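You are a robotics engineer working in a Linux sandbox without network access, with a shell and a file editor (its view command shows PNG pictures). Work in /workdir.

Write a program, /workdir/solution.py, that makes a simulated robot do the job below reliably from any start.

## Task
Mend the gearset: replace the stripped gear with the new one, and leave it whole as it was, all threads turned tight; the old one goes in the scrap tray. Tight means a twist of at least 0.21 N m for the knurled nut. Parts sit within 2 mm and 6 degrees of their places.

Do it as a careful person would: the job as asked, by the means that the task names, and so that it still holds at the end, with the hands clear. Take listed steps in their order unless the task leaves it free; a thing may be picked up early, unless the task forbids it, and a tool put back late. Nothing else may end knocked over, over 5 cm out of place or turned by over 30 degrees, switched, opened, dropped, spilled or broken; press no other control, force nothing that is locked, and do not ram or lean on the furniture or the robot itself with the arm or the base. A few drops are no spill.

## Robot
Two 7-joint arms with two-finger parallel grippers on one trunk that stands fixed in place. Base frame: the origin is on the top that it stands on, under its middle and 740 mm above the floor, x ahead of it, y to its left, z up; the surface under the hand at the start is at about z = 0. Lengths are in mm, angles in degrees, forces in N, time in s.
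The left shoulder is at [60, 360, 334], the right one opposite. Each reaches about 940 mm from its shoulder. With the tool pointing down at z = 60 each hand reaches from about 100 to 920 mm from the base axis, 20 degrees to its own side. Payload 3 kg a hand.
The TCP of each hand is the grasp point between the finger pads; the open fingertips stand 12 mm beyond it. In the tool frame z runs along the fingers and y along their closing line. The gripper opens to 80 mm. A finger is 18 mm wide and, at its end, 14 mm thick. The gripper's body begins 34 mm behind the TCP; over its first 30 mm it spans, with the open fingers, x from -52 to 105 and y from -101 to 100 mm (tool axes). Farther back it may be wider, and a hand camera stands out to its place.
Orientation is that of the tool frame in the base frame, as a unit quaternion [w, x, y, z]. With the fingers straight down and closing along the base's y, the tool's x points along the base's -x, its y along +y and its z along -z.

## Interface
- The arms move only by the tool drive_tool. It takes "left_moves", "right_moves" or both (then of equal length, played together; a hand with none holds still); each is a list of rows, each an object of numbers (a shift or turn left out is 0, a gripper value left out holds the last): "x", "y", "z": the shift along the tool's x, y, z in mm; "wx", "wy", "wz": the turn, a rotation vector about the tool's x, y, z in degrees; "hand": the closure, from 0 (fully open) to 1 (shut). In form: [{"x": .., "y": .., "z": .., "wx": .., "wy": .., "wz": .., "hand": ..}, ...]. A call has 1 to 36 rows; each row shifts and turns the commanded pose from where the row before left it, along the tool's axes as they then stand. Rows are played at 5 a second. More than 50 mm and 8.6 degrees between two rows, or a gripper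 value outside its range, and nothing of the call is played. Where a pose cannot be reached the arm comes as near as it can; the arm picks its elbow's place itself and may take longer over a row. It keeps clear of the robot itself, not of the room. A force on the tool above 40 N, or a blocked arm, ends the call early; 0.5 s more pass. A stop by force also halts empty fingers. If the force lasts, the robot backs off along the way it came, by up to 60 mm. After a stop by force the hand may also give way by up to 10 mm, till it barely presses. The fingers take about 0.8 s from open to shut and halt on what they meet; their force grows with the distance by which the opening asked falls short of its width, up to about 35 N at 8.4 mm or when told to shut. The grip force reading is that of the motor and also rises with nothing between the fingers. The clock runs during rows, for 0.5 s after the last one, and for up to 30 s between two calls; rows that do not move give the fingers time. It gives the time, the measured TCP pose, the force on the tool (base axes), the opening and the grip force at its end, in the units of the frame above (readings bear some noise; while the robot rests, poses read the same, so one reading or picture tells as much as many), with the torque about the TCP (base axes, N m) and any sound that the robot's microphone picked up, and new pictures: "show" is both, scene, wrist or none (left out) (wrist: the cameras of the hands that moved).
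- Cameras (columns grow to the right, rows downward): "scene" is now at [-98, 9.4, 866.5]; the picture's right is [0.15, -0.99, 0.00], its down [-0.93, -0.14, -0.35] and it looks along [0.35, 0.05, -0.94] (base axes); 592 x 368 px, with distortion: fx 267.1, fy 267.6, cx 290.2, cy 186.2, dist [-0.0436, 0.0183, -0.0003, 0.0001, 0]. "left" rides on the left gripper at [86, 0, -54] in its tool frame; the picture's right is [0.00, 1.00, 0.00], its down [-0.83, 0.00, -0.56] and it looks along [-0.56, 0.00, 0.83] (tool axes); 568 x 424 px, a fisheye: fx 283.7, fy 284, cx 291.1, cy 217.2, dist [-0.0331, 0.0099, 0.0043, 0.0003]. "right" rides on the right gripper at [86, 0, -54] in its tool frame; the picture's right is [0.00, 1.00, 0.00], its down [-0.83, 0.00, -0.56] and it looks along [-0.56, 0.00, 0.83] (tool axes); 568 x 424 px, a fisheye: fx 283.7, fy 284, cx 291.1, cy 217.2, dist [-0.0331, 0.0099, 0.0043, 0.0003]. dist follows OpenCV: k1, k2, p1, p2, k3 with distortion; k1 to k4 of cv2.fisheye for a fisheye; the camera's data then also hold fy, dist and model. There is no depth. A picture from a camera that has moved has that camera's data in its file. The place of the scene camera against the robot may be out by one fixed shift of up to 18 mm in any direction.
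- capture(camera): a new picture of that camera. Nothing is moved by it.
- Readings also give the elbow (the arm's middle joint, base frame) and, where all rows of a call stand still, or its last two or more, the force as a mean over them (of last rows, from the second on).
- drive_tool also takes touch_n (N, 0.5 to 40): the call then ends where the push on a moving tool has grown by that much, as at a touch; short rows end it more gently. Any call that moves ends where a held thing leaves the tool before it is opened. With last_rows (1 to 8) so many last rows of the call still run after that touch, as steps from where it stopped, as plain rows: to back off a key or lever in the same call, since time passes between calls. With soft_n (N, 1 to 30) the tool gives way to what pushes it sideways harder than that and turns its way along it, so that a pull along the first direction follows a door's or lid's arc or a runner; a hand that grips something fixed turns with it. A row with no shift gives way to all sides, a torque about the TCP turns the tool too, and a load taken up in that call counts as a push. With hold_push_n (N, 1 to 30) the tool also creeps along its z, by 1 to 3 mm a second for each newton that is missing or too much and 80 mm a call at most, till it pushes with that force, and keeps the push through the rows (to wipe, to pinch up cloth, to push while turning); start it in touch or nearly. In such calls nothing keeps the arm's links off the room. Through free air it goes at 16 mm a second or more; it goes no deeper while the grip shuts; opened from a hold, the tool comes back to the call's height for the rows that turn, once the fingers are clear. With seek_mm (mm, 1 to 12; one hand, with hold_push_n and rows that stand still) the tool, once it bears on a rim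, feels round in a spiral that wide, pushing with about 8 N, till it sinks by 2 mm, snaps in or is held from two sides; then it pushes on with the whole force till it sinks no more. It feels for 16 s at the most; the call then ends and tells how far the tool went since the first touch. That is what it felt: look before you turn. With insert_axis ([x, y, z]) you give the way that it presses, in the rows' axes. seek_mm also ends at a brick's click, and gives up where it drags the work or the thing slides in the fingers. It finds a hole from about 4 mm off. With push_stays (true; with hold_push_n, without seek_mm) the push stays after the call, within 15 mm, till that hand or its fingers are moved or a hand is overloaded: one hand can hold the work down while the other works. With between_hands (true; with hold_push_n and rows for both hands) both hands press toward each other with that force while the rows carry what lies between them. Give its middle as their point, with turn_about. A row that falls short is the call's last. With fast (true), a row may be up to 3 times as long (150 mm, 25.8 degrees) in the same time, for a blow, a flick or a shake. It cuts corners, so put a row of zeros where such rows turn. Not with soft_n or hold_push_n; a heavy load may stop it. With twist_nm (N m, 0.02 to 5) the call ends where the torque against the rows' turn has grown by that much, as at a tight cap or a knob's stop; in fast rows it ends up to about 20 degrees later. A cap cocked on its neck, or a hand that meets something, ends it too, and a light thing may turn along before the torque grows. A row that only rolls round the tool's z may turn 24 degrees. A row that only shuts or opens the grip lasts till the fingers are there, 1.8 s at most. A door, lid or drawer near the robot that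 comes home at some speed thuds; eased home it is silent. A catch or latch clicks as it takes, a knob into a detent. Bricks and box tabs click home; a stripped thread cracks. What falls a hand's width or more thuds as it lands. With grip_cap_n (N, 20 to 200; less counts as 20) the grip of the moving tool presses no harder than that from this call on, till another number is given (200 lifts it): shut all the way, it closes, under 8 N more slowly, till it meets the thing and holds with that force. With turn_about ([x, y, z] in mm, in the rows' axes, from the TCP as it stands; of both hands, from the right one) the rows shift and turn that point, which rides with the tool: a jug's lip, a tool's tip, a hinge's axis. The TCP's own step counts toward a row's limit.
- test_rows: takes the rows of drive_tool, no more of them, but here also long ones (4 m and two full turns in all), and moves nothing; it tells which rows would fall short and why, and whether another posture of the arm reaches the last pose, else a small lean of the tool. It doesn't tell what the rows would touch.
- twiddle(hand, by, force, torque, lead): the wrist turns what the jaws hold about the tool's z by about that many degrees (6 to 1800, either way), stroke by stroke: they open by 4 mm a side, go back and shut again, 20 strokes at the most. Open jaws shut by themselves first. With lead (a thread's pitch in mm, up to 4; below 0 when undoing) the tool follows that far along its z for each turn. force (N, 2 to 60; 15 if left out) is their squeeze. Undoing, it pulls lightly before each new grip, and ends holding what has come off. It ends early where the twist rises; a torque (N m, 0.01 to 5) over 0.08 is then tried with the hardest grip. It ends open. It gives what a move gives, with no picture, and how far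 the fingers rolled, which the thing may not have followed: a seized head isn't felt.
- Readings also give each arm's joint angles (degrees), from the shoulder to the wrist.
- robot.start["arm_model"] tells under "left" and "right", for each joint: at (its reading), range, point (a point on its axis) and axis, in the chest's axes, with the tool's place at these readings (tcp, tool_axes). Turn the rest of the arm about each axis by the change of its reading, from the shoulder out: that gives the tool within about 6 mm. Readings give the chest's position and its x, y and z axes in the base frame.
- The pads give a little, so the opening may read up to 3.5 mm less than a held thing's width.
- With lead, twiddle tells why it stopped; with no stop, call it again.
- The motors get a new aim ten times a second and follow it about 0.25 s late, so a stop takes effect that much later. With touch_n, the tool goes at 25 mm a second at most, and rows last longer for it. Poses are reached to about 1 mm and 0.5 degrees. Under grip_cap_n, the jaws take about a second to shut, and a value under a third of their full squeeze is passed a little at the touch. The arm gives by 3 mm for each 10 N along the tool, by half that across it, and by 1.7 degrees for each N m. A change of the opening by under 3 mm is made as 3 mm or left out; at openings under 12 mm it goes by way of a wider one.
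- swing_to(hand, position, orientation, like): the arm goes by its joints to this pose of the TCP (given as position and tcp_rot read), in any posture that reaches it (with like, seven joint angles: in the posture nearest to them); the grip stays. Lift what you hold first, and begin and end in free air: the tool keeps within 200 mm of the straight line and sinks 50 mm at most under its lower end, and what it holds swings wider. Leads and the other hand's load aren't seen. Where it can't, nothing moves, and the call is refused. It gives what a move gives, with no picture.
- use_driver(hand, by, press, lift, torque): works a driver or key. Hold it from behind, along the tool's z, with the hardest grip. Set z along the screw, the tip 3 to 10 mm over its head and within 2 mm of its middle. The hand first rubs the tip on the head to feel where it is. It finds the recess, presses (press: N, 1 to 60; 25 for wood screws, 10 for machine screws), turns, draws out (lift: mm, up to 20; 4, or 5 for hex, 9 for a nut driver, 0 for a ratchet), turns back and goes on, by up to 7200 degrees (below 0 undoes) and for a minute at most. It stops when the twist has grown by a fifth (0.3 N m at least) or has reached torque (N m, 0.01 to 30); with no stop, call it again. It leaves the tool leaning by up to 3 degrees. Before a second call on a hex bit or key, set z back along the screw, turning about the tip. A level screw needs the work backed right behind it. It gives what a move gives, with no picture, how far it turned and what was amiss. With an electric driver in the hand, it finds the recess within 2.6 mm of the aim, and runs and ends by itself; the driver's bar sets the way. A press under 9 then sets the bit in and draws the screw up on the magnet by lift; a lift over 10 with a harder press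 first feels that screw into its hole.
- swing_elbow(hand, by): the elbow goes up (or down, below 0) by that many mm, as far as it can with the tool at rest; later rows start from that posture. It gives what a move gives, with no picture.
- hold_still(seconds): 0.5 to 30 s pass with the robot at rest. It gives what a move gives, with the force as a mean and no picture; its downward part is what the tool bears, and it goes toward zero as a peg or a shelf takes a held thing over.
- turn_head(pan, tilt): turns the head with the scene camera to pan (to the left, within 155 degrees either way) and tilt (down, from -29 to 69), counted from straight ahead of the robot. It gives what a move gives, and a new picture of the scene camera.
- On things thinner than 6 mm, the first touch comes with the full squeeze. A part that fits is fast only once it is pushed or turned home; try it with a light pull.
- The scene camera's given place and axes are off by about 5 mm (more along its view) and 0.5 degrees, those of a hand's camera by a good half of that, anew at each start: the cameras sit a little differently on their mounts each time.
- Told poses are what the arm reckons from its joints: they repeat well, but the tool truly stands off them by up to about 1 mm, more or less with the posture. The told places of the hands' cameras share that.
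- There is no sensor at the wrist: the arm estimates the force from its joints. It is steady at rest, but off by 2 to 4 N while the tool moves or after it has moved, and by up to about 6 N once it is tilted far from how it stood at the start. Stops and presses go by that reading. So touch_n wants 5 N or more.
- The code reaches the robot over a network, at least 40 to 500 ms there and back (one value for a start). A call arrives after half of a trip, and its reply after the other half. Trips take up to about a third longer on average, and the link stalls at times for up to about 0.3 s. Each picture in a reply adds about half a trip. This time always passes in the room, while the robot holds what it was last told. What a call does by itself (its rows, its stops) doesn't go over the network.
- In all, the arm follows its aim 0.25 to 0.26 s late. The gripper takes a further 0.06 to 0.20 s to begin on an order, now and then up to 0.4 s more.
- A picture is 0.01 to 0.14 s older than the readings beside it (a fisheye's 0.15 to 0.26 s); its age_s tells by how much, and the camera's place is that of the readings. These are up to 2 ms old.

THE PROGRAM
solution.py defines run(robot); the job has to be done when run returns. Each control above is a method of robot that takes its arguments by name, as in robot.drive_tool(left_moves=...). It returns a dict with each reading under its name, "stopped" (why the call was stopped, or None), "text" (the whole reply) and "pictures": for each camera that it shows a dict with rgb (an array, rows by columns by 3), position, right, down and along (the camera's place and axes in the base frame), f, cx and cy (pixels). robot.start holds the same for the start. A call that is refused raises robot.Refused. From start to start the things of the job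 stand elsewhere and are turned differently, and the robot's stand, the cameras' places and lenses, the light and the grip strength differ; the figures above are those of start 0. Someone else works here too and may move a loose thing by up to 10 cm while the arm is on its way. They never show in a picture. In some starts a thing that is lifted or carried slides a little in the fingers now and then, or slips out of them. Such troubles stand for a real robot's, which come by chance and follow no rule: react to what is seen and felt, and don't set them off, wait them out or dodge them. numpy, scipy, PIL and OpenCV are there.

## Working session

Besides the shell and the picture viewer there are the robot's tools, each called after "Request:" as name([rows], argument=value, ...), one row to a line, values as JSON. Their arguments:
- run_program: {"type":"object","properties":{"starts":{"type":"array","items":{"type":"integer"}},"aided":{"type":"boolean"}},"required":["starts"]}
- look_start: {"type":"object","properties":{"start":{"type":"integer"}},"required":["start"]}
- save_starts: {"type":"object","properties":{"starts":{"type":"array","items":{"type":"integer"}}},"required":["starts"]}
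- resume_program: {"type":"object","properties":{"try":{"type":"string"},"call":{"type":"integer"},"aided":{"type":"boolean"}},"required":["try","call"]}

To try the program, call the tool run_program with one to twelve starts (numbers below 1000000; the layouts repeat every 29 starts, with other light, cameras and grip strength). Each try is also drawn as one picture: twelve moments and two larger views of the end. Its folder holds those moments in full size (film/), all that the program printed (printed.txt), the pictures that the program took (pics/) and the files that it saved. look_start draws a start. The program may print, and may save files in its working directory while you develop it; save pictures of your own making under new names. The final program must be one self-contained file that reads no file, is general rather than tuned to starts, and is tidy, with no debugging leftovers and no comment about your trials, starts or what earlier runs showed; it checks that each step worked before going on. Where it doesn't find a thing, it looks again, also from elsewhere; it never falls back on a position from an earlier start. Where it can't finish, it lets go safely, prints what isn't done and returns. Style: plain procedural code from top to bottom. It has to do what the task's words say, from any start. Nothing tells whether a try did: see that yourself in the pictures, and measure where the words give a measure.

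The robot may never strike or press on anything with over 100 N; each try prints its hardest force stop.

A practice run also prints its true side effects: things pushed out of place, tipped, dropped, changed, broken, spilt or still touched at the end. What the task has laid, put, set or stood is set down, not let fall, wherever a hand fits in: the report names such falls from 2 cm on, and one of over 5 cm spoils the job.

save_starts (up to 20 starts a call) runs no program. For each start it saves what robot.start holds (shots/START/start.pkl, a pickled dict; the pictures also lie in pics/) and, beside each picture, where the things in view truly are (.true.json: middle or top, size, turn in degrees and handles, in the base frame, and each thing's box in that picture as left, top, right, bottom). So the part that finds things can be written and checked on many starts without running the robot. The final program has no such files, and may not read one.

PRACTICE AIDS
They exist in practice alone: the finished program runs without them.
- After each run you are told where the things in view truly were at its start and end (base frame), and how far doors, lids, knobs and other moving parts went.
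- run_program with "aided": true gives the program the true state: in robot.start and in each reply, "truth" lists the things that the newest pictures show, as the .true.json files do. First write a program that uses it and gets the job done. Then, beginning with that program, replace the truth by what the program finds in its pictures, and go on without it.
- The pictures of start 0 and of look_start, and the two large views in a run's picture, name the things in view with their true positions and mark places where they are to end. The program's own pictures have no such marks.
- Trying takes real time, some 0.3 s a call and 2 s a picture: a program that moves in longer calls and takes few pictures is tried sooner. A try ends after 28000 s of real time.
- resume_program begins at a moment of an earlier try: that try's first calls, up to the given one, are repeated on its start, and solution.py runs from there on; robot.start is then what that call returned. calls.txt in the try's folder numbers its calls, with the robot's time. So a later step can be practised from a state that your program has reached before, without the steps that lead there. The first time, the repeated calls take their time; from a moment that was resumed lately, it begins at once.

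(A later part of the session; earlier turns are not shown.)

```bash
cd /workdir; cat src/30_fit.py src/40_find.py
```

```text
def combined(placed):
    """One shape out of several (shape, frame) pairs; the frames only turn about z."""
    patches, drums = {}, []
    for body, frame in placed:
        drums += [(radius, low + frame[2, 3], high + frame[2, 3]) for radius, low, high in body.drums]
        for colour, points in body.patches.items():
            patches.setdefault(colour, []).append(carried(frame, points))
    return shape([moved_edges(frame, body.edges) for body, frame in placed],
                 [moved_solid(frame, solid) for body, frame in placed for solid in body.solids], patches, drums)


# ---------------------------------------------------------------- pictures

def make_shot(picture, tool, mount, width):
    """A hand camera's picture with its pose, its slopes and colours, and what the hand hides of it."""
    smooth = cv2.GaussianBlur(picture["rgb"].astype(np.float32), (0, 0), 0.7)
    shot = SimpleNamespace(lens=picture, tool=tool, camera=tool @ mount, smooth=smooth,
                           slopes=[cv2.Sobel(smooth, cv2.CV_32F, dx, 1 - dx, ksize=1) / 2 for dx in (1, 0)],
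                           blockers=[moved_solid(tool, solid) for solid in hand_solids(width)])
    v, u = np.mgrid[2:smooth.shape[0]:4, 2:smooth.shape[1]:4]
    u, v = (u - picture["cx"]) / picture["f"], (v - picture["cy"]) / picture["fy"]
    angle = np.hypot(u, v) * (1 + 0.025 * (u * u + v * v))
    rays = np.dstack([u * np.sinc(angle / np.pi), v * np.sinc(angle / np.pi), np.cos(angle)])
    behind = hidden(carried(shot.camera, 300 * rays.reshape(-1, 3)), shot.camera[:3, 3], shot.blockers)
    shot.hand_mask = cv2.resize(behind.reshape(u.shape).astype(np.float32), smooth.shape[1::-1])
    shot.colours = {colour: share * (1 - shot.hand_mask) for colour, share in colour_maps(shot).items()}
    return shot


def ramp(values, zero, one):
    return np.clip((values - zero) / (one - zero), 0, 1)


def colour_maps(shot):
    """For each colour a picture from 0 to 1. Colours are measured against the bench's wood."""
    logs = np.log(shot.smooth + 2)
    tones = np.dstack([logs[..., 0] - logs[..., 1], logs[..., 2] - logs[..., 1], logs[..., 1]])
    spots = project(shot, np.mgrid[60:500:10, -450:450:10, 0:1].reshape(3, -1).T)
    bench = sample(tones, spots[None])[0][in_picture(shot, spots)]
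    for some in (bench, tones[::4, ::4].reshape(-1, 3), np.tile((0.29, -0.38, 4.3), (99, 1))):
        wood = some[(np.abs(some[:, 0] - 0.3) < 0.17) & (np.abs(some[:, 1] + 0.42) < 0.25) & (some[:, 2] > 3.3)]
        if len(wood) > 50:
            break
    red, blue, light = np.moveaxis((tones - np.median(wood, 0)).astype(np.float32), 2, 0)
    green = -red - 0.42 * blue
    maps = {"wood": ramp(np.abs(green), 0.14, 0.08) * ramp(blue, 0.23, 0.15) * ramp(light, -1.4, -1.0),
            "brass": ramp(green, 0.07, 0.13) * ramp(blue, 0.2, 0.05),
            "red": ramp(red, 0.15, 0.35),
            "grey": ramp(blue, 0.12, 0.24) * ramp(red, 0, -0.12)}
    maps["white"] = maps["grey"] * ramp(light, -0.3, 0.1)
    maps["black"] = np.maximum(maps["grey"], ramp(light, -0.8, -1.2)) * ramp(light, 0.1, -0.4) * (1 - maps["red"])
    return maps


def pixels(lens, points):
    """Project points, given in the camera's frame, through its fisheye lens."""
    x, y, z = np.moveaxis(points, -1, 0)
    off = np.hypot(x, y) + 1e-9
    angle = np.arctan2(off, z)
    scale = angle * np.polyval([*lens["dist"][::-1], 1], angle ** 2) / off
    return np.stack([lens["f"] * x * scale + lens["cx"], lens["fy"] * y * scale + lens["cy"]], -1)


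def project(shot, points):
    return pixels(shot.lens, carried(inverse(shot.camera), points))


def in_picture(shot, spots):
    height, width = shot.smooth.shape[:2]
    u, v = spots[..., 0], spots[..., 1]
    inside = (u > 4) & (u < width - 5) & (v > 4) & (v < height - 5)
    return inside & (np.hypot(u - shot.lens["cx"], v - shot.lens["cy"]) < 1.02 * shot.lens["f"])


def sample(image, spots, how=cv2.INTER_LINEAR):
    """The image's values at an array (two axes and u, v) of pixel positions."""
    return cv2.remap(image, spots.astype(np.float32), None, how)


def hidden(points, eye, solids):
    """Which points the eye cannot see for the solids."""
    result = np.zeros(len(points), bool)
    for solid in solids:
        rate = (eye - points) @ solid[:, :3].T
        crossing = (solid[:, 3] - points @ solid[:, :3].T) / np.where(np.abs(rate) < 1e-9, 1e-9, rate)
        result |= np.where(rate < 0, crossing, 0).max(1).clip(0) < np.where(rate < 0, 1, crossing).min(1).clip(None, 1)
    return result


def in_sight(shot, body, frame, points, others):
    """Which of the body's points the shot shows, with the body at this frame."""
    eye, world = shot.camera[:3, 3], carried(frame, points)
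    seen = in_picture(shot, project(shot, world)) & ~hidden(points, carried(inverse(frame), eye)[0], body.solids)
    seen[seen] = ~hidden(world[seen], eye, shot.blockers + list(others))
    return seen


def edges_in_sight(shot, body, frame, others):
    eye = carried(inverse(frame), shot.camera[:3, 3])[0]
    edges = [body.edges]
    for radius, low, high in body.drums:
        aside = np.arccos(min(1, radius / max(np.hypot(eye[0], eye[1]), 1e-6)))
        for angle in np.arctan2(eye[1], eye[0]) + np.array([aside, -aside]):
            x, y = radius * np.cos(angle), radius * np.sin(angle)
            edges.append(line((x, y, low), (x, y, high), int((high - low) / 2)))
    edges = np.vstack(edges)
    return edges[in_sight(shot, body, frame, edges[:, :3], others)]


def find_edges(shot, edges, reach):
    """For edges in the camera's frame: the nearest clear edges of the picture, their normals and strengths."""
    spots = pixels(shot.lens, edges[:, :3])
    normals = (pixels(shot.lens, edges[:, :3] + 0.1 * edges[:, 3:]) - spots)[:, ::-1] * (1, -1)
    normals /= np.linalg.norm(normals, axis=1, keepdims=True) + 1e-9
    steps = np.arange(-reach - 0.5, reach + 0.6, 0.5)
    probes = spots[:, None] + steps[:, None] * normals[:, None]
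    du, dv = (sample(slope, probes, cv2.INTER_CUBIC) for slope in shot.slopes)
    nu, nv = normals[:, None, :1], normals[:, None, 1:]
    across, along = np.linalg.norm(du * nu + dv * nv, axis=2), np.linalg.norm(du * nv - dv * nu, axis=2)
    before, here, after = across[:, :-2], across[:, 1:-1], across[:, 2:]
    strength = np.where((here > before) & (here >= after), np.maximum(here - 0.7 * along[:, 1:-1], 0), 0)
    best = np.arange(len(edges)), (strength * np.exp(-1.4 * (steps[1:-1] / reach) ** 2)).argmax(1)
    peak = 0.25 * (before - after)[best] / np.minimum((before - 2 * here + after)[best], -1e-6)
    offset = steps[1:-1][best[1]] + peak.clip(-0.5, 0.5)
    return spots + offset[:, None] * normals, normals, np.minimum(strength[best] / 8, 1)


def fit(body, shots, place, spread, reaches, others=()):
    """The numbers x with which place(x, shot), the body's pose, lays its edges onto those of the pictures.

    x is expected to be 0, give or take `spread`; edges are sought within each of `reaches` pixels in turn.
    """
    spread = np.array(spread, float)
    x = np.zeros(len(spread))
    for reach in reaches:
        errors, slopes, weights = [], [], []
        for shot in shots:
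            edges = edges_in_sight(shot, body, place(x, shot), others)
            if len(edges) < 8:
                continue
            frames = inverse(shot.camera) @ [place(x + step, shot) for step in [0 * x, *np.diag(spread / 100)]]
            found, normals, strength = find_edges(shot, moved_edges(frames[0], edges), reach)
            misses = ((pixels(shot.lens, carried(frames, edges[:, :3])) - found) * normals).sum(2)
            errors.append(misses[0])
            slopes.append(100 * (misses[1:] - misses[0]).T)
            weights.append(strength)
        if not errors:
            break
        errors, slopes, weights = np.concatenate(errors), np.vstack(slopes), np.concatenate(weights)
        step = 0 * x
        for _ in range(6):
            trust = weights / (1 + ((errors + slopes @ step) / (0.3 * reach)) ** 2)
            step = -np.linalg.solve(slopes.T @ (slopes * trust[:, None]) + np.eye(len(x)),
                                    slopes.T @ (trust * errors) + x / spread)
        x = x + step * spread
    return x


def fit_pose(body, shots, frame, spread, reaches, others=()):
    """Refine a pose; `spread` is for the shifts along and the turns about the base axes."""
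    return nudged(frame, fit(body, shots, lambda x, shot: nudged(frame, x), spread, reaches, others))


def edge_match(body, shots, frame, others=(), slack=0.8):
    """From 0 to 1: how much of the body's edges the pictures show within `slack` pixels."""
    marks = [np.zeros(10)]
    for shot in shots:
        edges = edges_in_sight(shot, body, frame, others)
        if len(edges):
            edges = moved_edges(inverse(shot.camera) @ frame, edges)
            found, _, strength = find_edges(shot, edges, 2 * slack)
            miss = np.linalg.norm(found - pixels(shot.lens, edges[:, :3]), axis=1)
            marks.append(strength * np.exp(-0.5 * (miss / slack) ** 2))
    return np.concatenate(marks).mean()


def colour_match(body, shots, frame, others=()):
    """From 0 to 1: how well the body's patches have their colours in the pictures."""
    shares = []
    for colour, points in body.patches.items():
        marks = [np.zeros(1)]
        for shot in shots:
            seen = points[in_sight(shot, body, frame, points, others)]
            if len(seen):
                marks.append(sample(shot.colours[colour], project(shot, carried(frame, seen))[None])[0])
        shares.append(np.concatenate(marks).mean())
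    return np.mean(shares)


# ---------------------------------------------------------------- finding things

def middle(name, frame):
    return carried(frame, np.array([0, 0, PARTS[name]["height"] / 2]))[0]


def colour_layer(shots, colour, places):
    """The share of a colour at a grid of places, as a mean over the pictures that show them."""
    total, views = 0, 0.1
    for shot in shots:
        spots = project(shot, places)
        inside = in_picture(shot, spots)
        total = total + inside * sample(shot.colours[colour], spots)
        views = views + inside * (1 - sample(shot.hand_mask, spots))
    return (total / views).astype(np.float32)


def colour_search(body, shots, attitudes, centre, radius, step):
    """Poses near `centre`, a point on the support, at which the body's colours suit the pictures; the best first."""
    extent = np.hypot(body.edges[:, 0], body.edges[:, 1]).max()
    rim, size = int((1.3 * extent + 30) / step), 2 * int(radius / step) + 1
    across = (np.arange(size + 2 * rim) - size // 2 - rim) * step
    places = np.dstack(np.meshgrid(centre[0] + across, centre[1] + across, centre[2:], indexing="ij"))
    layers, found = {}, []
    for attitude in attitudes:
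        groups = [(colour, carried(attitude, points), False) for colour, points in body.patches.items()]
        if body.halo:
            groups.append((body.halo, ring(1.3 * extent + 3, 4, 16)[:, :3], True))
        score = 1
        for colour, points, absent in groups:
            share = 0
            for i, j, level in np.round(points / (step, step, 5)).astype(int) + (rim, rim, 0):
                if (colour, level) not in layers:
                    layers[colour, level] = colour_layer(shots, colour, places + (0, 0, 5 * level))
                share = share + layers[colour, level][i:i + size, j:j + size] / len(points)
            score = score * (0.25 + (1 - share if absent else share))
        tops = np.argwhere(score == ndimage.maximum_filter(score, int(extent / step) + 2))
        for i, j in tops[np.argsort(-score[tuple(tops.T)])[:12]]:
            found.append((score[i, j], pose(places[i + rim, j + rim]) @ attitude))
    return [frame for _, frame in sorted(found, key=lambda entry: -entry[0])]


def by_place(frames, places, each):
    """Of ranked poses, the first few at each of the first few distinct places."""
    groups = []
    for frame in frames:
        near = [group for group in groups if apart(group[0], frame) < 35]
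        if near:
            near[0].append(frame)
        elif len(groups) < places:
            groups.append([frame])
    return [frame for group in groups for frame in group[:each]]


def match_of(body, shots, frame, others=()):
    return edge_match(body, shots, frame, others) * colour_match(body, shots, frame, others)


def best_fit(body, shots, guesses, spread, others=()):
    """Fit each guess by its edges; gives the best match and its pose."""
    frames = [fit_pose(body, shots, guess, spread, (6, 4, 3, 2, 1.5), others) for guess in guesses]
    matches = [match_of(body, shots, frame, others) for frame in frames]
    return (max(matches), frames[np.argmax(matches)]) if frames else (0.0, None)


def seat_of(job, name):
    """Where the part belongs in the gearset."""
    x, y = PINS[job.pin] if name in (OLD, NEW) else (0, 0)
    return job.poses[MOTOR] @ pose((x, y, PARTS[name]["seat"]))


def is_seated(job, name):
    if name not in job.poses or tilt_of(job.poses[name]) > 5:
        return False
    offset = (inverse(seat_of(job, name)) @ job.poses[name])[:3, 3]
    return np.hypot(offset[0], offset[1]) < 2 and abs(offset[2]) < 1.8


def gearset_shape(job, without=None):
    """The motor with its two sound gears and the parts that are in their seats."""
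    placed = [(SHAPES[MOTOR], pose())]
    placed += [(SHAPES[NEW], pose((*pin, 65), (0, 0, job.phase))) for k, pin in enumerate(PINS) if k != job.pin]
    placed += [(SHAPES[name], inverse(job.poses[MOTOR]) @ seat_of(job, name))
               for name in PARTS if name != without and is_seated(job, name)]
    return combined(placed)


def solids_of(job, without=None):
    """The solids of the gearset and the tray in the base frame."""
    solids = [moved_solid(job.poses[MOTOR], solid) for solid in gearset_shape(job, without).solids]
    if TRAY in job.poses and without != TRAY:
        solids += [moved_solid(job.poses[TRAY], solid) for solid in SHAPES[TRAY].solids]
    return solids


def move_gearset(job, frame):
    """Take a new pose for the gearset, and the seated parts along with it."""
    for name in [name for name in PARTS if is_seated(job, name)]:
        job.poses[name] = frame @ inverse(job.poses[MOTOR]) @ job.poses[name]
    job.poses[MOTOR] = frame


def sight_gearset(job, shots, centre, radius):
    """The match and pose of the gearset, sought anywhere near `centre`."""
    body = gearset_shape(job)
    guesses = colour_search(body, shots, [spun(yaw) for yaw in range(0, 360, 6)], centre, radius, 4)
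    return best_fit(body, shots, by_place(guesses, 1, 2), (5, 5, 4, 0.2, 0.2, 4))


def worn_pin(job, shots):
    """The number of the pin whose gear is not white."""
    return int(np.argmin([colour_match(SHAPES[NEW], shots, job.poses[MOTOR] @ pose((*pin, 65))) for pin in PINS]))


def sight_tray(job, shots, centre, radius, others=()):
    guesses = colour_search(SHAPES[TRAY], shots, [spun(yaw) for yaw in range(0, 180, 6)], centre, radius, 4)
    return best_fit(SHAPES[TRAY], shots, by_place(guesses, 2, 2), (5, 5, 1, 0.1, 0.1, 4),
                    solids_of(job, TRAY) + list(others))


def attitudes(name, fallen):
    """The ways in which a part may lie, as poses over the origin of its support."""
    part = PARTS[name]
    upright = [spun(yaw) for yaw in {RETAINER: range(0, 120, 8), NEW: (0, 5, 10)}.get(name, (0,))]
    if not fallen:
        return upright
    if name == RETAINER:
        return upright + [turn @ pose((0, 0, part["height"]), (180, 0, 0)) for turn in upright]
    on_edge = pose((0, 0, part["radius"]), (0, 90, 0)) @ pose((0, 0, -part["height"] / 2))
    return upright + [spun(yaw) @ on_edge for yaw in range(0, 180, 20)]


def sight_part(job, name, shots, centre, radius, fallen=False):
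    """The match and pose of a part that lies near `centre`, a point on its support."""
    guesses = colour_search(SHAPES[name], shots, attitudes(name, fallen), centre, radius, 2)
    spread = (5, 5, 6, 15, 15, 15) if fallen else (4, 4, 0.5, 0.2, 0.2, 6)
    return best_fit(SHAPES[name], shots, by_place(guesses, 3, 10 if fallen else 3), spread, solids_of(job, name))
```

```bash
cd /workdir; cat src/50_plan.py src/60_move.py
```

```text
# ---------------------------------------------------------------- the map of heights

CELL = 2.5
GRID = np.dstack(np.meshgrid(np.arange(-100, 850, CELL), np.arange(-850, 850, CELL), indexing="ij"))
TALL = 300


def heights_at(heights, points):
    cells = np.round((points[..., :2] - GRID[0, 0]) / CELL).astype(int)
    found = heights[cells[..., 0].clip(0, len(heights) - 1), cells[..., 1].clip(0, heights.shape[1] - 1)]
    return np.where(cells[..., 0] < 0, np.where(found > TALL + 50, found, 0), found)


def widened(heights, by):
    size = 2 * int(round(by / CELL)) + 1
    return cv2.dilate(heights, cv2.getStructuringElement(cv2.MORPH_ELLIPSE, (size, size)))


def carve(shots):
    """How high things can stand at each place, given that the pictures see bare wood past them."""
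    places = GRID[::2, ::2]
    heights = np.full(places.shape[:2], TALL, np.float32)
    for shot in shots:
        bare = cv2.morphologyEx(shot.colours["wood"], cv2.MORPH_OPEN, np.ones((5, 5), np.uint8))
        for z in range(0, TALL, 10):
            spots = project(shot, np.dstack([places, np.full(heights.shape, z)]))
            heights[(sample(bare, spots) > 0.7) & in_picture(shot, spots) & (heights > z)] = z
    return heights.repeat(2, 0).repeat(2, 1)


def footprint(frame, half_x, half_y):
    local = (GRID - frame[:2, 3]) @ frame[:2, :2]
    return (np.abs(local[..., 0]) < half_x) & (np.abs(local[..., 1]) < half_y)


def map_room(job, shots):
    """Map the walls, the mast and all things that are no part of the job."""
    heights = carve(shots)
    bare = heights == 0
    for name, half_x, half_y in ((MOTOR, 76, 96), (TRAY, 80, 65), (NEW, 42, 42)):
        if name in job.poses:
            heights[footprint(job.poses[name], half_x, half_y)] = 0
    heights = cv2.morphologyEx(heights, cv2.MORPH_OPEN, np.ones((3, 3), np.uint8))
    heights = np.maximum(widened(heights, 8), widened(np.where(heights > 120, heights, 0), 16))
    heights[GRID[:, 0, 0] > GRID[bare.sum(1) > 20, 0, 0].max()] = 2000
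    heights[:, GRID[0, :, 1] < GRID[0, bare.sum(0) > 20, 1].min()] = 2000
    heights[footprint(pose((-60, 0, 0)), 95, 25)] = 2000
    job.room = heights


def obstacles(job, without=None):
    """Maps of heights with the job's things in them: snug, roomy, and as wide as an arm's link."""
    heights = job.room.copy()
    things = [(MOTOR, gearset_shape(job, without))] + [(name, SHAPES[name]) for name in job.poses if name not in
                                                       (MOTOR, without) and (name == TRAY or not is_seated(job, name))]
    for name, body in things:
        near = np.abs(GRID - job.poses[name][:2, 3]).max(2) < 110
        for solid in body.solids:
            solid = moved_solid(job.poses[name], solid)
            solid = solid[solid[:, 2] > -0.02]
            room = solid[:, 3] + np.where(solid[:, 2] < 0.5, 3, 0.5) - GRID[near] @ solid[:, :2].T
            heights[near] = np.maximum(heights[near], (room / solid[:, 2].clip(1e-3)).min(1).clip(0, 130))
    return SimpleNamespace(snug=heights, roomy=widened(heights, 10), wide=widened(heights, 55))


# ---------------------------------------------------------------- planning for an arm

def make_arm(start, hand):
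    """The arm's axes, its tool and the centres of balls that fill its links, in the model's posture."""
    model = start["arm_model"][hand]
    chest = pose(start["chest position"])
    chest[:3, :3] = np.transpose(start["chest axes"])
    tool = pose(model["tcp"])
    tool[:3, :3] = Rotation.from_matrix(np.transpose(model["tool_axes"])).as_matrix()
    tool, point = chest @ tool, carried(chest, np.array(model["point"], float))
    axis = np.array(model["axis"], float) @ chest[:3, :3].T
    balls = [(0, point[0] + side * axis[1]) for side in (-65, 65)] + [(1, (point[0] + point[2]) / 2)]
    balls += [(2, point[3] + side * axis[3]) for side in (-50, 50)]
    balls += [(3, point[3] + part * (point[4] - point[3])) for part in (0.3, 0.6)]
    balls += [(4, point[4] + side * axis[5]) for side in (-35, 35)]
    balls += [(6, carried(tool, np.array([0, 0, back]))[0]) for back in (-225, -160)]
    return SimpleNamespace(at=np.array(model["at"]), limits=np.array(model["range"]), point=point, axis=axis, tool=tool,
                           links=[link for link, _ in balls], balls=np.array([ball for _, ball in balls]))


def link_moves(arm, joints):
    """For rows of joint angles: how each link has moved from the model's posture."""
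    turns = Rotation.from_rotvec(((joints - arm.at)[..., None] * arm.axis).reshape(-1, 3), degrees=True)
    moves = np.tile(np.eye(4), (len(joints), 7, 1, 1))
    moves[..., :3, :3] = turns.as_matrix().reshape(-1, 7, 3, 3)
    moves[..., :3, 3] = arm.point - (moves[..., :3, :3] @ arm.point[..., None])[..., 0]
    for link in range(1, 7):
        moves[:, link] = moves[:, link - 1] @ moves[:, link]
    return moves


def balls_of(arm, moves):
    return carried(moves[:, arm.links], arm.balls[:, None])[:, :, 0]


def solve(arm, goals, joints, rounds=30):
    """Joint angles near the given ones that bring the tool to the goals, and whether they do."""
    low, high = arm.limits.T + [[2.5], [-2.5]]
    for _ in range(rounds):
        moves = link_moves(arm, joints)
        tools = moves[:, 6] @ arm.tool
        error = np.hstack([goals[:, :3, 3] - tools[:, :3, 3],
                           4 * turn_of(goals[:, :3, :3] @ tools[:, :3, :3].transpose(0, 2, 1))])
        axes = (moves[..., :3, :3] @ arm.axis[..., None])[..., 0]
        levers = tools[:, None, :3, 3] - carried(moves, arm.point[:, None])[:, :, 0]
        rates = np.concatenate([np.radians(np.cross(axes, levers)), 4 * axes], 2)
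        step = (rates @ np.linalg.solve(rates.transpose(0, 2, 1) @ rates + 0.1 * np.eye(6), error[..., None]))[..., 0]
        joints = joints + step / np.maximum(1, np.abs(step[:, :6]).max(1, keepdims=True) / 15)
        joints[:, :6] = joints[:, :6].clip(low[:6], high[:6])
    joints[:, 6] = (joints[:, 6] - arm.limits[6].mean() + 180) % 360 - 180 + arm.limits[6].mean()
    return joints, (np.abs(error).max(1) < 1) & (joints[:, 6] > low[6]) & (joints[:, 6] < high[6])


def hand_points(width):
    """Points on the skin of the fingers, the gripper, its camera and the wrist, in the tool frame."""
    gap = width / 2
    half = [(x, gap + y, z) for x in (-9, 0, 9) for y, z in ((0, 12), (7, 12), (14, 12), (14, -6), (26, -25))]
    half += [(x, y, z) for y in range(0, 103, 17) for x, z in ((-19, -34), (0, -34), (19, -34), (-24, -55), (24, -55))]
    half += [(x, y, z) for y in (0, 15) for x, z in ((-53, -46), (-40, -46), (-28, -46), (-53, -82), (94, -48),
                                                     (111, -68), (76, -60), (58, -74), (40, -82))]
    half += [(x, y, z) for x in (-40, 40) for y in (25, 100) for z in (-110, -155)]
    return np.vstack([half, np.multiply(half, (1, -1, 1))])


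def clearance(heights, tools, points):
    """For each tool pose: by how much its lowest point is over the map."""
    places = carried(tools, points)
    return (places[..., 2] - heights_at(heights, places)).min(-1)


def arm_clearance(job, hand, maps, joints, points):
    """For rows of joint angles: the least gap of the links to the room, the other arm and the own shoulder."""
    arm, other = job.arms[hand], job.arms[other_hand(hand)]
    moves, other_moves = link_moves(arm, joints), link_moves(other, joints_of(job, other_hand(hand))[None])
    balls, skin = balls_of(arm, moves), carried(moves[:, 6] @ arm.tool, points[::4])
    other_hand_balls = carried(other_moves[0, 6] @ other.tool, np.array([(0, 60, -50), (0, -60, -50), (60, 0, -50)]))
    fixed = np.vstack([balls_of(other, other_moves)[0], other_hand_balls])
    fixed = np.concatenate([np.broadcast_to(fixed, (len(joints),) + fixed.shape), balls[:, :3]], 1)
    return np.min([(balls[:, 3:, 2] - 55 - heights_at(maps.wide, balls[:, 3:])).min(1),
                   np.linalg.norm(balls[:, 5:, None] - fixed[:, None], axis=3).min((1, 2)) - 120,
                   np.linalg.norm(skin[:, :, None] - fixed[:, None], axis=3).min((1, 2)) - 65], 0)


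def strain(arm, joints):
    """How awkward rows of joint angles are."""
    room = np.minimum(joints - arm.limits[:, 0], arm.limits[:, 1] - joints)
    return 25 * (ramp(room, 20, 0) ** 2).sum(1) + 0.04 * np.abs(joints[:, [2, 4]]).sum(1)


def rank(job, hand, maps, goals, costs, lift, points):
    """The ways to come down by `lift` onto one of the goals, the best first: (cost, goal, joint angles above it)."""
    arm, goals, costs = job.arms[hand], np.array(goals), np.array(costs, float)
    order = np.argsort(costs)[:4000]
    goals, costs = goals[order], costs[order]
    costs += np.where(clearance(maps.snug, goals, points) < 0, np.inf, 0)
    costs += 1.5 * (-clearance(maps.roomy, goals, points)).clip(0, 15)
    order = np.argsort(costs)[:min(300, np.isfinite(costs).sum())].repeat(3)
    if not len(order):
        return []
    goals, costs = goals[order], costs[order]
    twist = np.resize((0, 45, -45), len(goals))
    towards = goals[:, :3, 3] - 200 * goals[:, :3, 2] - arm.point[0]
    joints = np.tile((0.0, 0, 0, 130, 0, 50, 0), (len(goals), 1))
    joints[:, 0] = arm.axis[0, 2] * np.degrees(np.arctan2(towards[:, 1], towards[:, 0])) + twist
    joints[:, 2] = -twist
    tools = link_moves(arm, joints)[:, 6] @ arm.tool
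    offset = inverse(tools) @ goals
    joints[:, 6] = np.sign(arm.axis[6] @ arm.tool[:3, 2]) * np.degrees(np.arctan2(offset[:, 1, 0], offset[:, 0, 0]))
    for share, rounds in ((0, 30), (0.5, 8), (1, 8)):
        before = joints
        joints, reached = solve(arm, raised(goals, share * lift), joints, rounds)
        gap = arm_clearance(job, hand, maps, joints, points)
        reached &= (gap > -10) & (share == 0 or np.abs(joints - before).max(1) < 40)
        costs = costs + np.where(reached, strain(arm, joints) / 3 + 0.2 * (25 - gap).clip(0), np.inf)
    costs += 0.02 * np.abs(joints - joints_of(job, hand)).sum(1)
    return [(costs[k], goals[k], joints[k]) for k in np.argsort(costs) if np.isfinite(costs[k])]


def routes(job, hand, maps, joints, points):
    """Lists of postures by which the arm gets to these joint angles clear of all things, the shortest first."""
    arm, now = job.arms[hand], joints_of(job, hand)
    ends = np.array([now, joints])
    tools = link_moves(arm, ends)[:, 6] @ arm.tool
    options = [[joints]]
    for level in [*(tools[:, 2, 3].max() + np.array([0, 40, 90, 160])), 380]:
        lifted = np.array([raised(tool, max(0, level - tool[2, 3])) for tool in tools])
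        vias, reached = solve(arm, lifted, ends)
        vias = [via for via, good, end in zip(vias, reached, ends) if good and 1 < np.abs(via - end).max() < 90]
        options += [vias + [joints], vias[:1] + [job.rest[hand]] + vias[1:] + [joints]]
    ranked = []
    for option in options:
        path = np.vstack([np.linspace(a, b, 2 + int(np.abs(b - a).max() / 1.5)) for a, b in zip([now] + option, option)])
        along = link_moves(arm, path)[:, 6] @ arm.tool
        gap = np.minimum(clearance(maps.roomy, along, points) - 6, arm_clearance(job, hand, maps, path, points) + 10)
        if gap.min() >= min(0, gap[0] - 1, gap[-1] - 1):
            ranked.append((len(path) + 8 * len(option), option))
    return [option for _, option in sorted(ranked, key=lambda entry: entry[0])]


# ---------------------------------------------------------------- moving and looking

def other_hand(hand):
    return HANDS[1 - HANDS.index(hand)]


def joints_of(job, hand):
    return np.array(job.now[hand + "_joint angles"], float)


def width_of(job, hand):
    return job.now[hand + "_gripper_width"]


def tool_of(job, hand):
    frame, (w, x, y, z) = pose(job.now[hand + "_position"]), job.now[hand + "_tcp_rot"]
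    frame[:3, :3] = Rotation.from_quat([x, y, z, w]).as_matrix()
    return frame


def skin_of(job, hand):
    """The hand's points, with those of a part that it holds."""
    points = hand_points(width_of(job, hand))
    if hand in job.held:
        name, frame = job.held[hand]
        points = np.vstack([points, carried(frame, SHAPES[name].edges[::6, :3])])
    return points


def lose(job, name, near):
    """Note that a part has to be sought, and where to begin."""
    job.poses.pop(name, None)
    job.hints[name] = np.array(near[:3, 3])


def note(job, reply):
    """Keep a reply's readings, and see that what a hand held is still in it."""
    job.now = reply
    for hand, (name, _) in list(job.held.items()):
        if not 0.4 * PARTS[name]["radius"] < width_of(job, hand) or "held thing left" in (reply["stopped"] or ""):
            del job.held[hand]
            lose(job, name, tool_of(job, hand))
            job.aim[hand] = tool_of(job, hand)
            raise Setback(f"the {name} slipped from the fingers")
    return reply


def rows_between(start, goal, step):
    run, turn = goal[:3, 3] - start[:3, 3], turn_of(inverse(start) @ goal)
    count = int(np.clip(np.ceil(max(np.linalg.norm(run) / step, np.linalg.norm(turn) / 8)), 1, 36))
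    shifts = [run / count @ (start @ pose(turn=turn * k / count))[:3, :3] for k in range(count)]
    return [dict(zip(("x", "y", "z", "wx", "wy", "wz"), map(float, (*shift, *turn / count)))) for shift in shifts]


def drive(job, hand, goal, step=15, **options):
    """Move the tool in a straight line; says whether it got there without a stop."""
    reply = job.robot.drive_tool(**{hand + "_moves": rows_between(job.aim[hand], goal, step)}, **options)
    job.aim[hand] = goal
    note(job, reply)
    arrived = not reply["stopped"] and apart(tool_of(job, hand), goal) < 5
    if not arrived:
        job.aim[hand] = tool_of(job, hand)
    return arrived


def rise(job, hand, height):
    """Lift the tool straight up to this height."""
    goal = raised(job.aim[hand], max(0, height - job.aim[hand][2, 3]))
    return drive(job, hand, goal, 10)


def set_width(job, hand, width):
    return note(job, job.robot.drive_tool(**{hand + "_moves": [{"hand": float(np.clip(1 - width / 80, 0, 1))}]}))


def swing(job, hand, joints, goal):
    """Go by the joints to a pose; says whether the robot took the order and carried it out."""
    x, y, z, w = Rotation.from_matrix(goal[:3, :3]).as_quat().tolist()
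    try:
        reply = job.robot.swing_to(hand=hand, position=goal[:3, 3].tolist(), orientation=[w, x, y, z], like=joints.tolist())
    except job.robot.Refused:
        return False
    job.aim[hand] = goal
    note(job, reply)
    if reply["stopped"]:
        job.aim[hand] = tool_of(job, hand)
        rise(job, hand, job.aim[hand][2, 3] + 30)
        raise Setback(f"the {hand} arm was stopped on its way")
    return True


def travel(job, hand, maps, joints, goal):
    """Bring the tool to a pose in free air, round all that is known; says whether it got there."""
    arm = job.arms[hand]
    for attempt in range(3):
        for route in routes(job, hand, maps, joints, skin_of(job, hand))[attempt:attempt + 1]:
            frames = [*link_moves(arm, np.array(route))[:-1, 6] @ arm.tool, goal]
            if all(swing(job, hand, posture, frame) for posture, frame in zip(route, frames)):
                return True
    return False


def rest(job, hand):
    """Put an arm out of the other one's way."""
    if np.abs(joints_of(job, hand) - job.rest[hand]).max() > 15:
        arm = job.arms[hand]
        travel(job, hand, obstacles(job), job.rest[hand], link_moves(arm, job.rest[hand][None])[0, 6] @ arm.tool)


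def hover(job, hand, maps, ways, lift):
    """Go to `lift` over the best of the ranked goals that the robot can come down onto, and give that goal."""
    rest(job, other_hand(hand))
    tried = []
    for _, goal, joints in ways:
        if len(tried) < 8 and all(np.abs(joints - earlier).max() > 20 for earlier in tried):
            tried.append(joints)
            if travel(job, hand, maps, joints, raised(goal, lift)):
                rows = rows_between(job.aim[hand], goal, 15)
                if "fall short" not in job.robot.test_rows(**{hand + "_moves": rows})["text"]:
                    return goal
    return None


def look(job, hand):
    """A picture of the hand's camera with the arm at rest."""
    reply = note(job, job.robot.drive_tool(**{hand + "_moves": [{"x": 0}]}, show="wrist"))
    shot = make_shot(reply["pictures"][hand], tool_of(job, hand), job.mounts[hand], width_of(job, hand))
    shot.hand = hand
    return shot


def remount(job, shots):
    """Place earlier pictures anew with the cameras' mounts as they are known now."""
    for shot in shots:
        shot.camera = shot.tool @ job.mounts[shot.hand]
    return shots


def look_at(job, hands, point, distance, earlier=()):
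    """A picture of a point from about this far, and from another side than the earlier pictures."""
    maps, ways = obstacles(job), {}
    for hand in hands:
        goals, costs = [], []
        for yaw in range(0, 360, 30):
            for lean in (0, 15, 30):
                for far in (1, 1.25, 1.6):
                    turn = downward((0, 0, 0), yaw, lean)
                    goal = pose(point - (turn @ job.mounts[hand] @ pose((0, 0, far * distance)))[:3, 3]) @ turn
                    alike = [goal[:2, 1] @ shot.tool[:2, 1] for shot in earlier]
                    goals.append(goal)
                    costs.append(0.4 * lean + 40 * (far - 1) + 60 * max([0.0] + alike) + 30 * (hand != job.worker))
        ways[hand] = rank(job, hand, maps, goals, costs, 0, hand_points(80) + (0, 0, 15))
    for hand in sorted((hand for hand in hands if ways[hand]), key=lambda hand: ways[hand][0][0]):
        set_width(job, hand, 80)
        if hover(job, hand, maps, ways[hand], 0) is not None:
            return look(job, hand)
    return None
```

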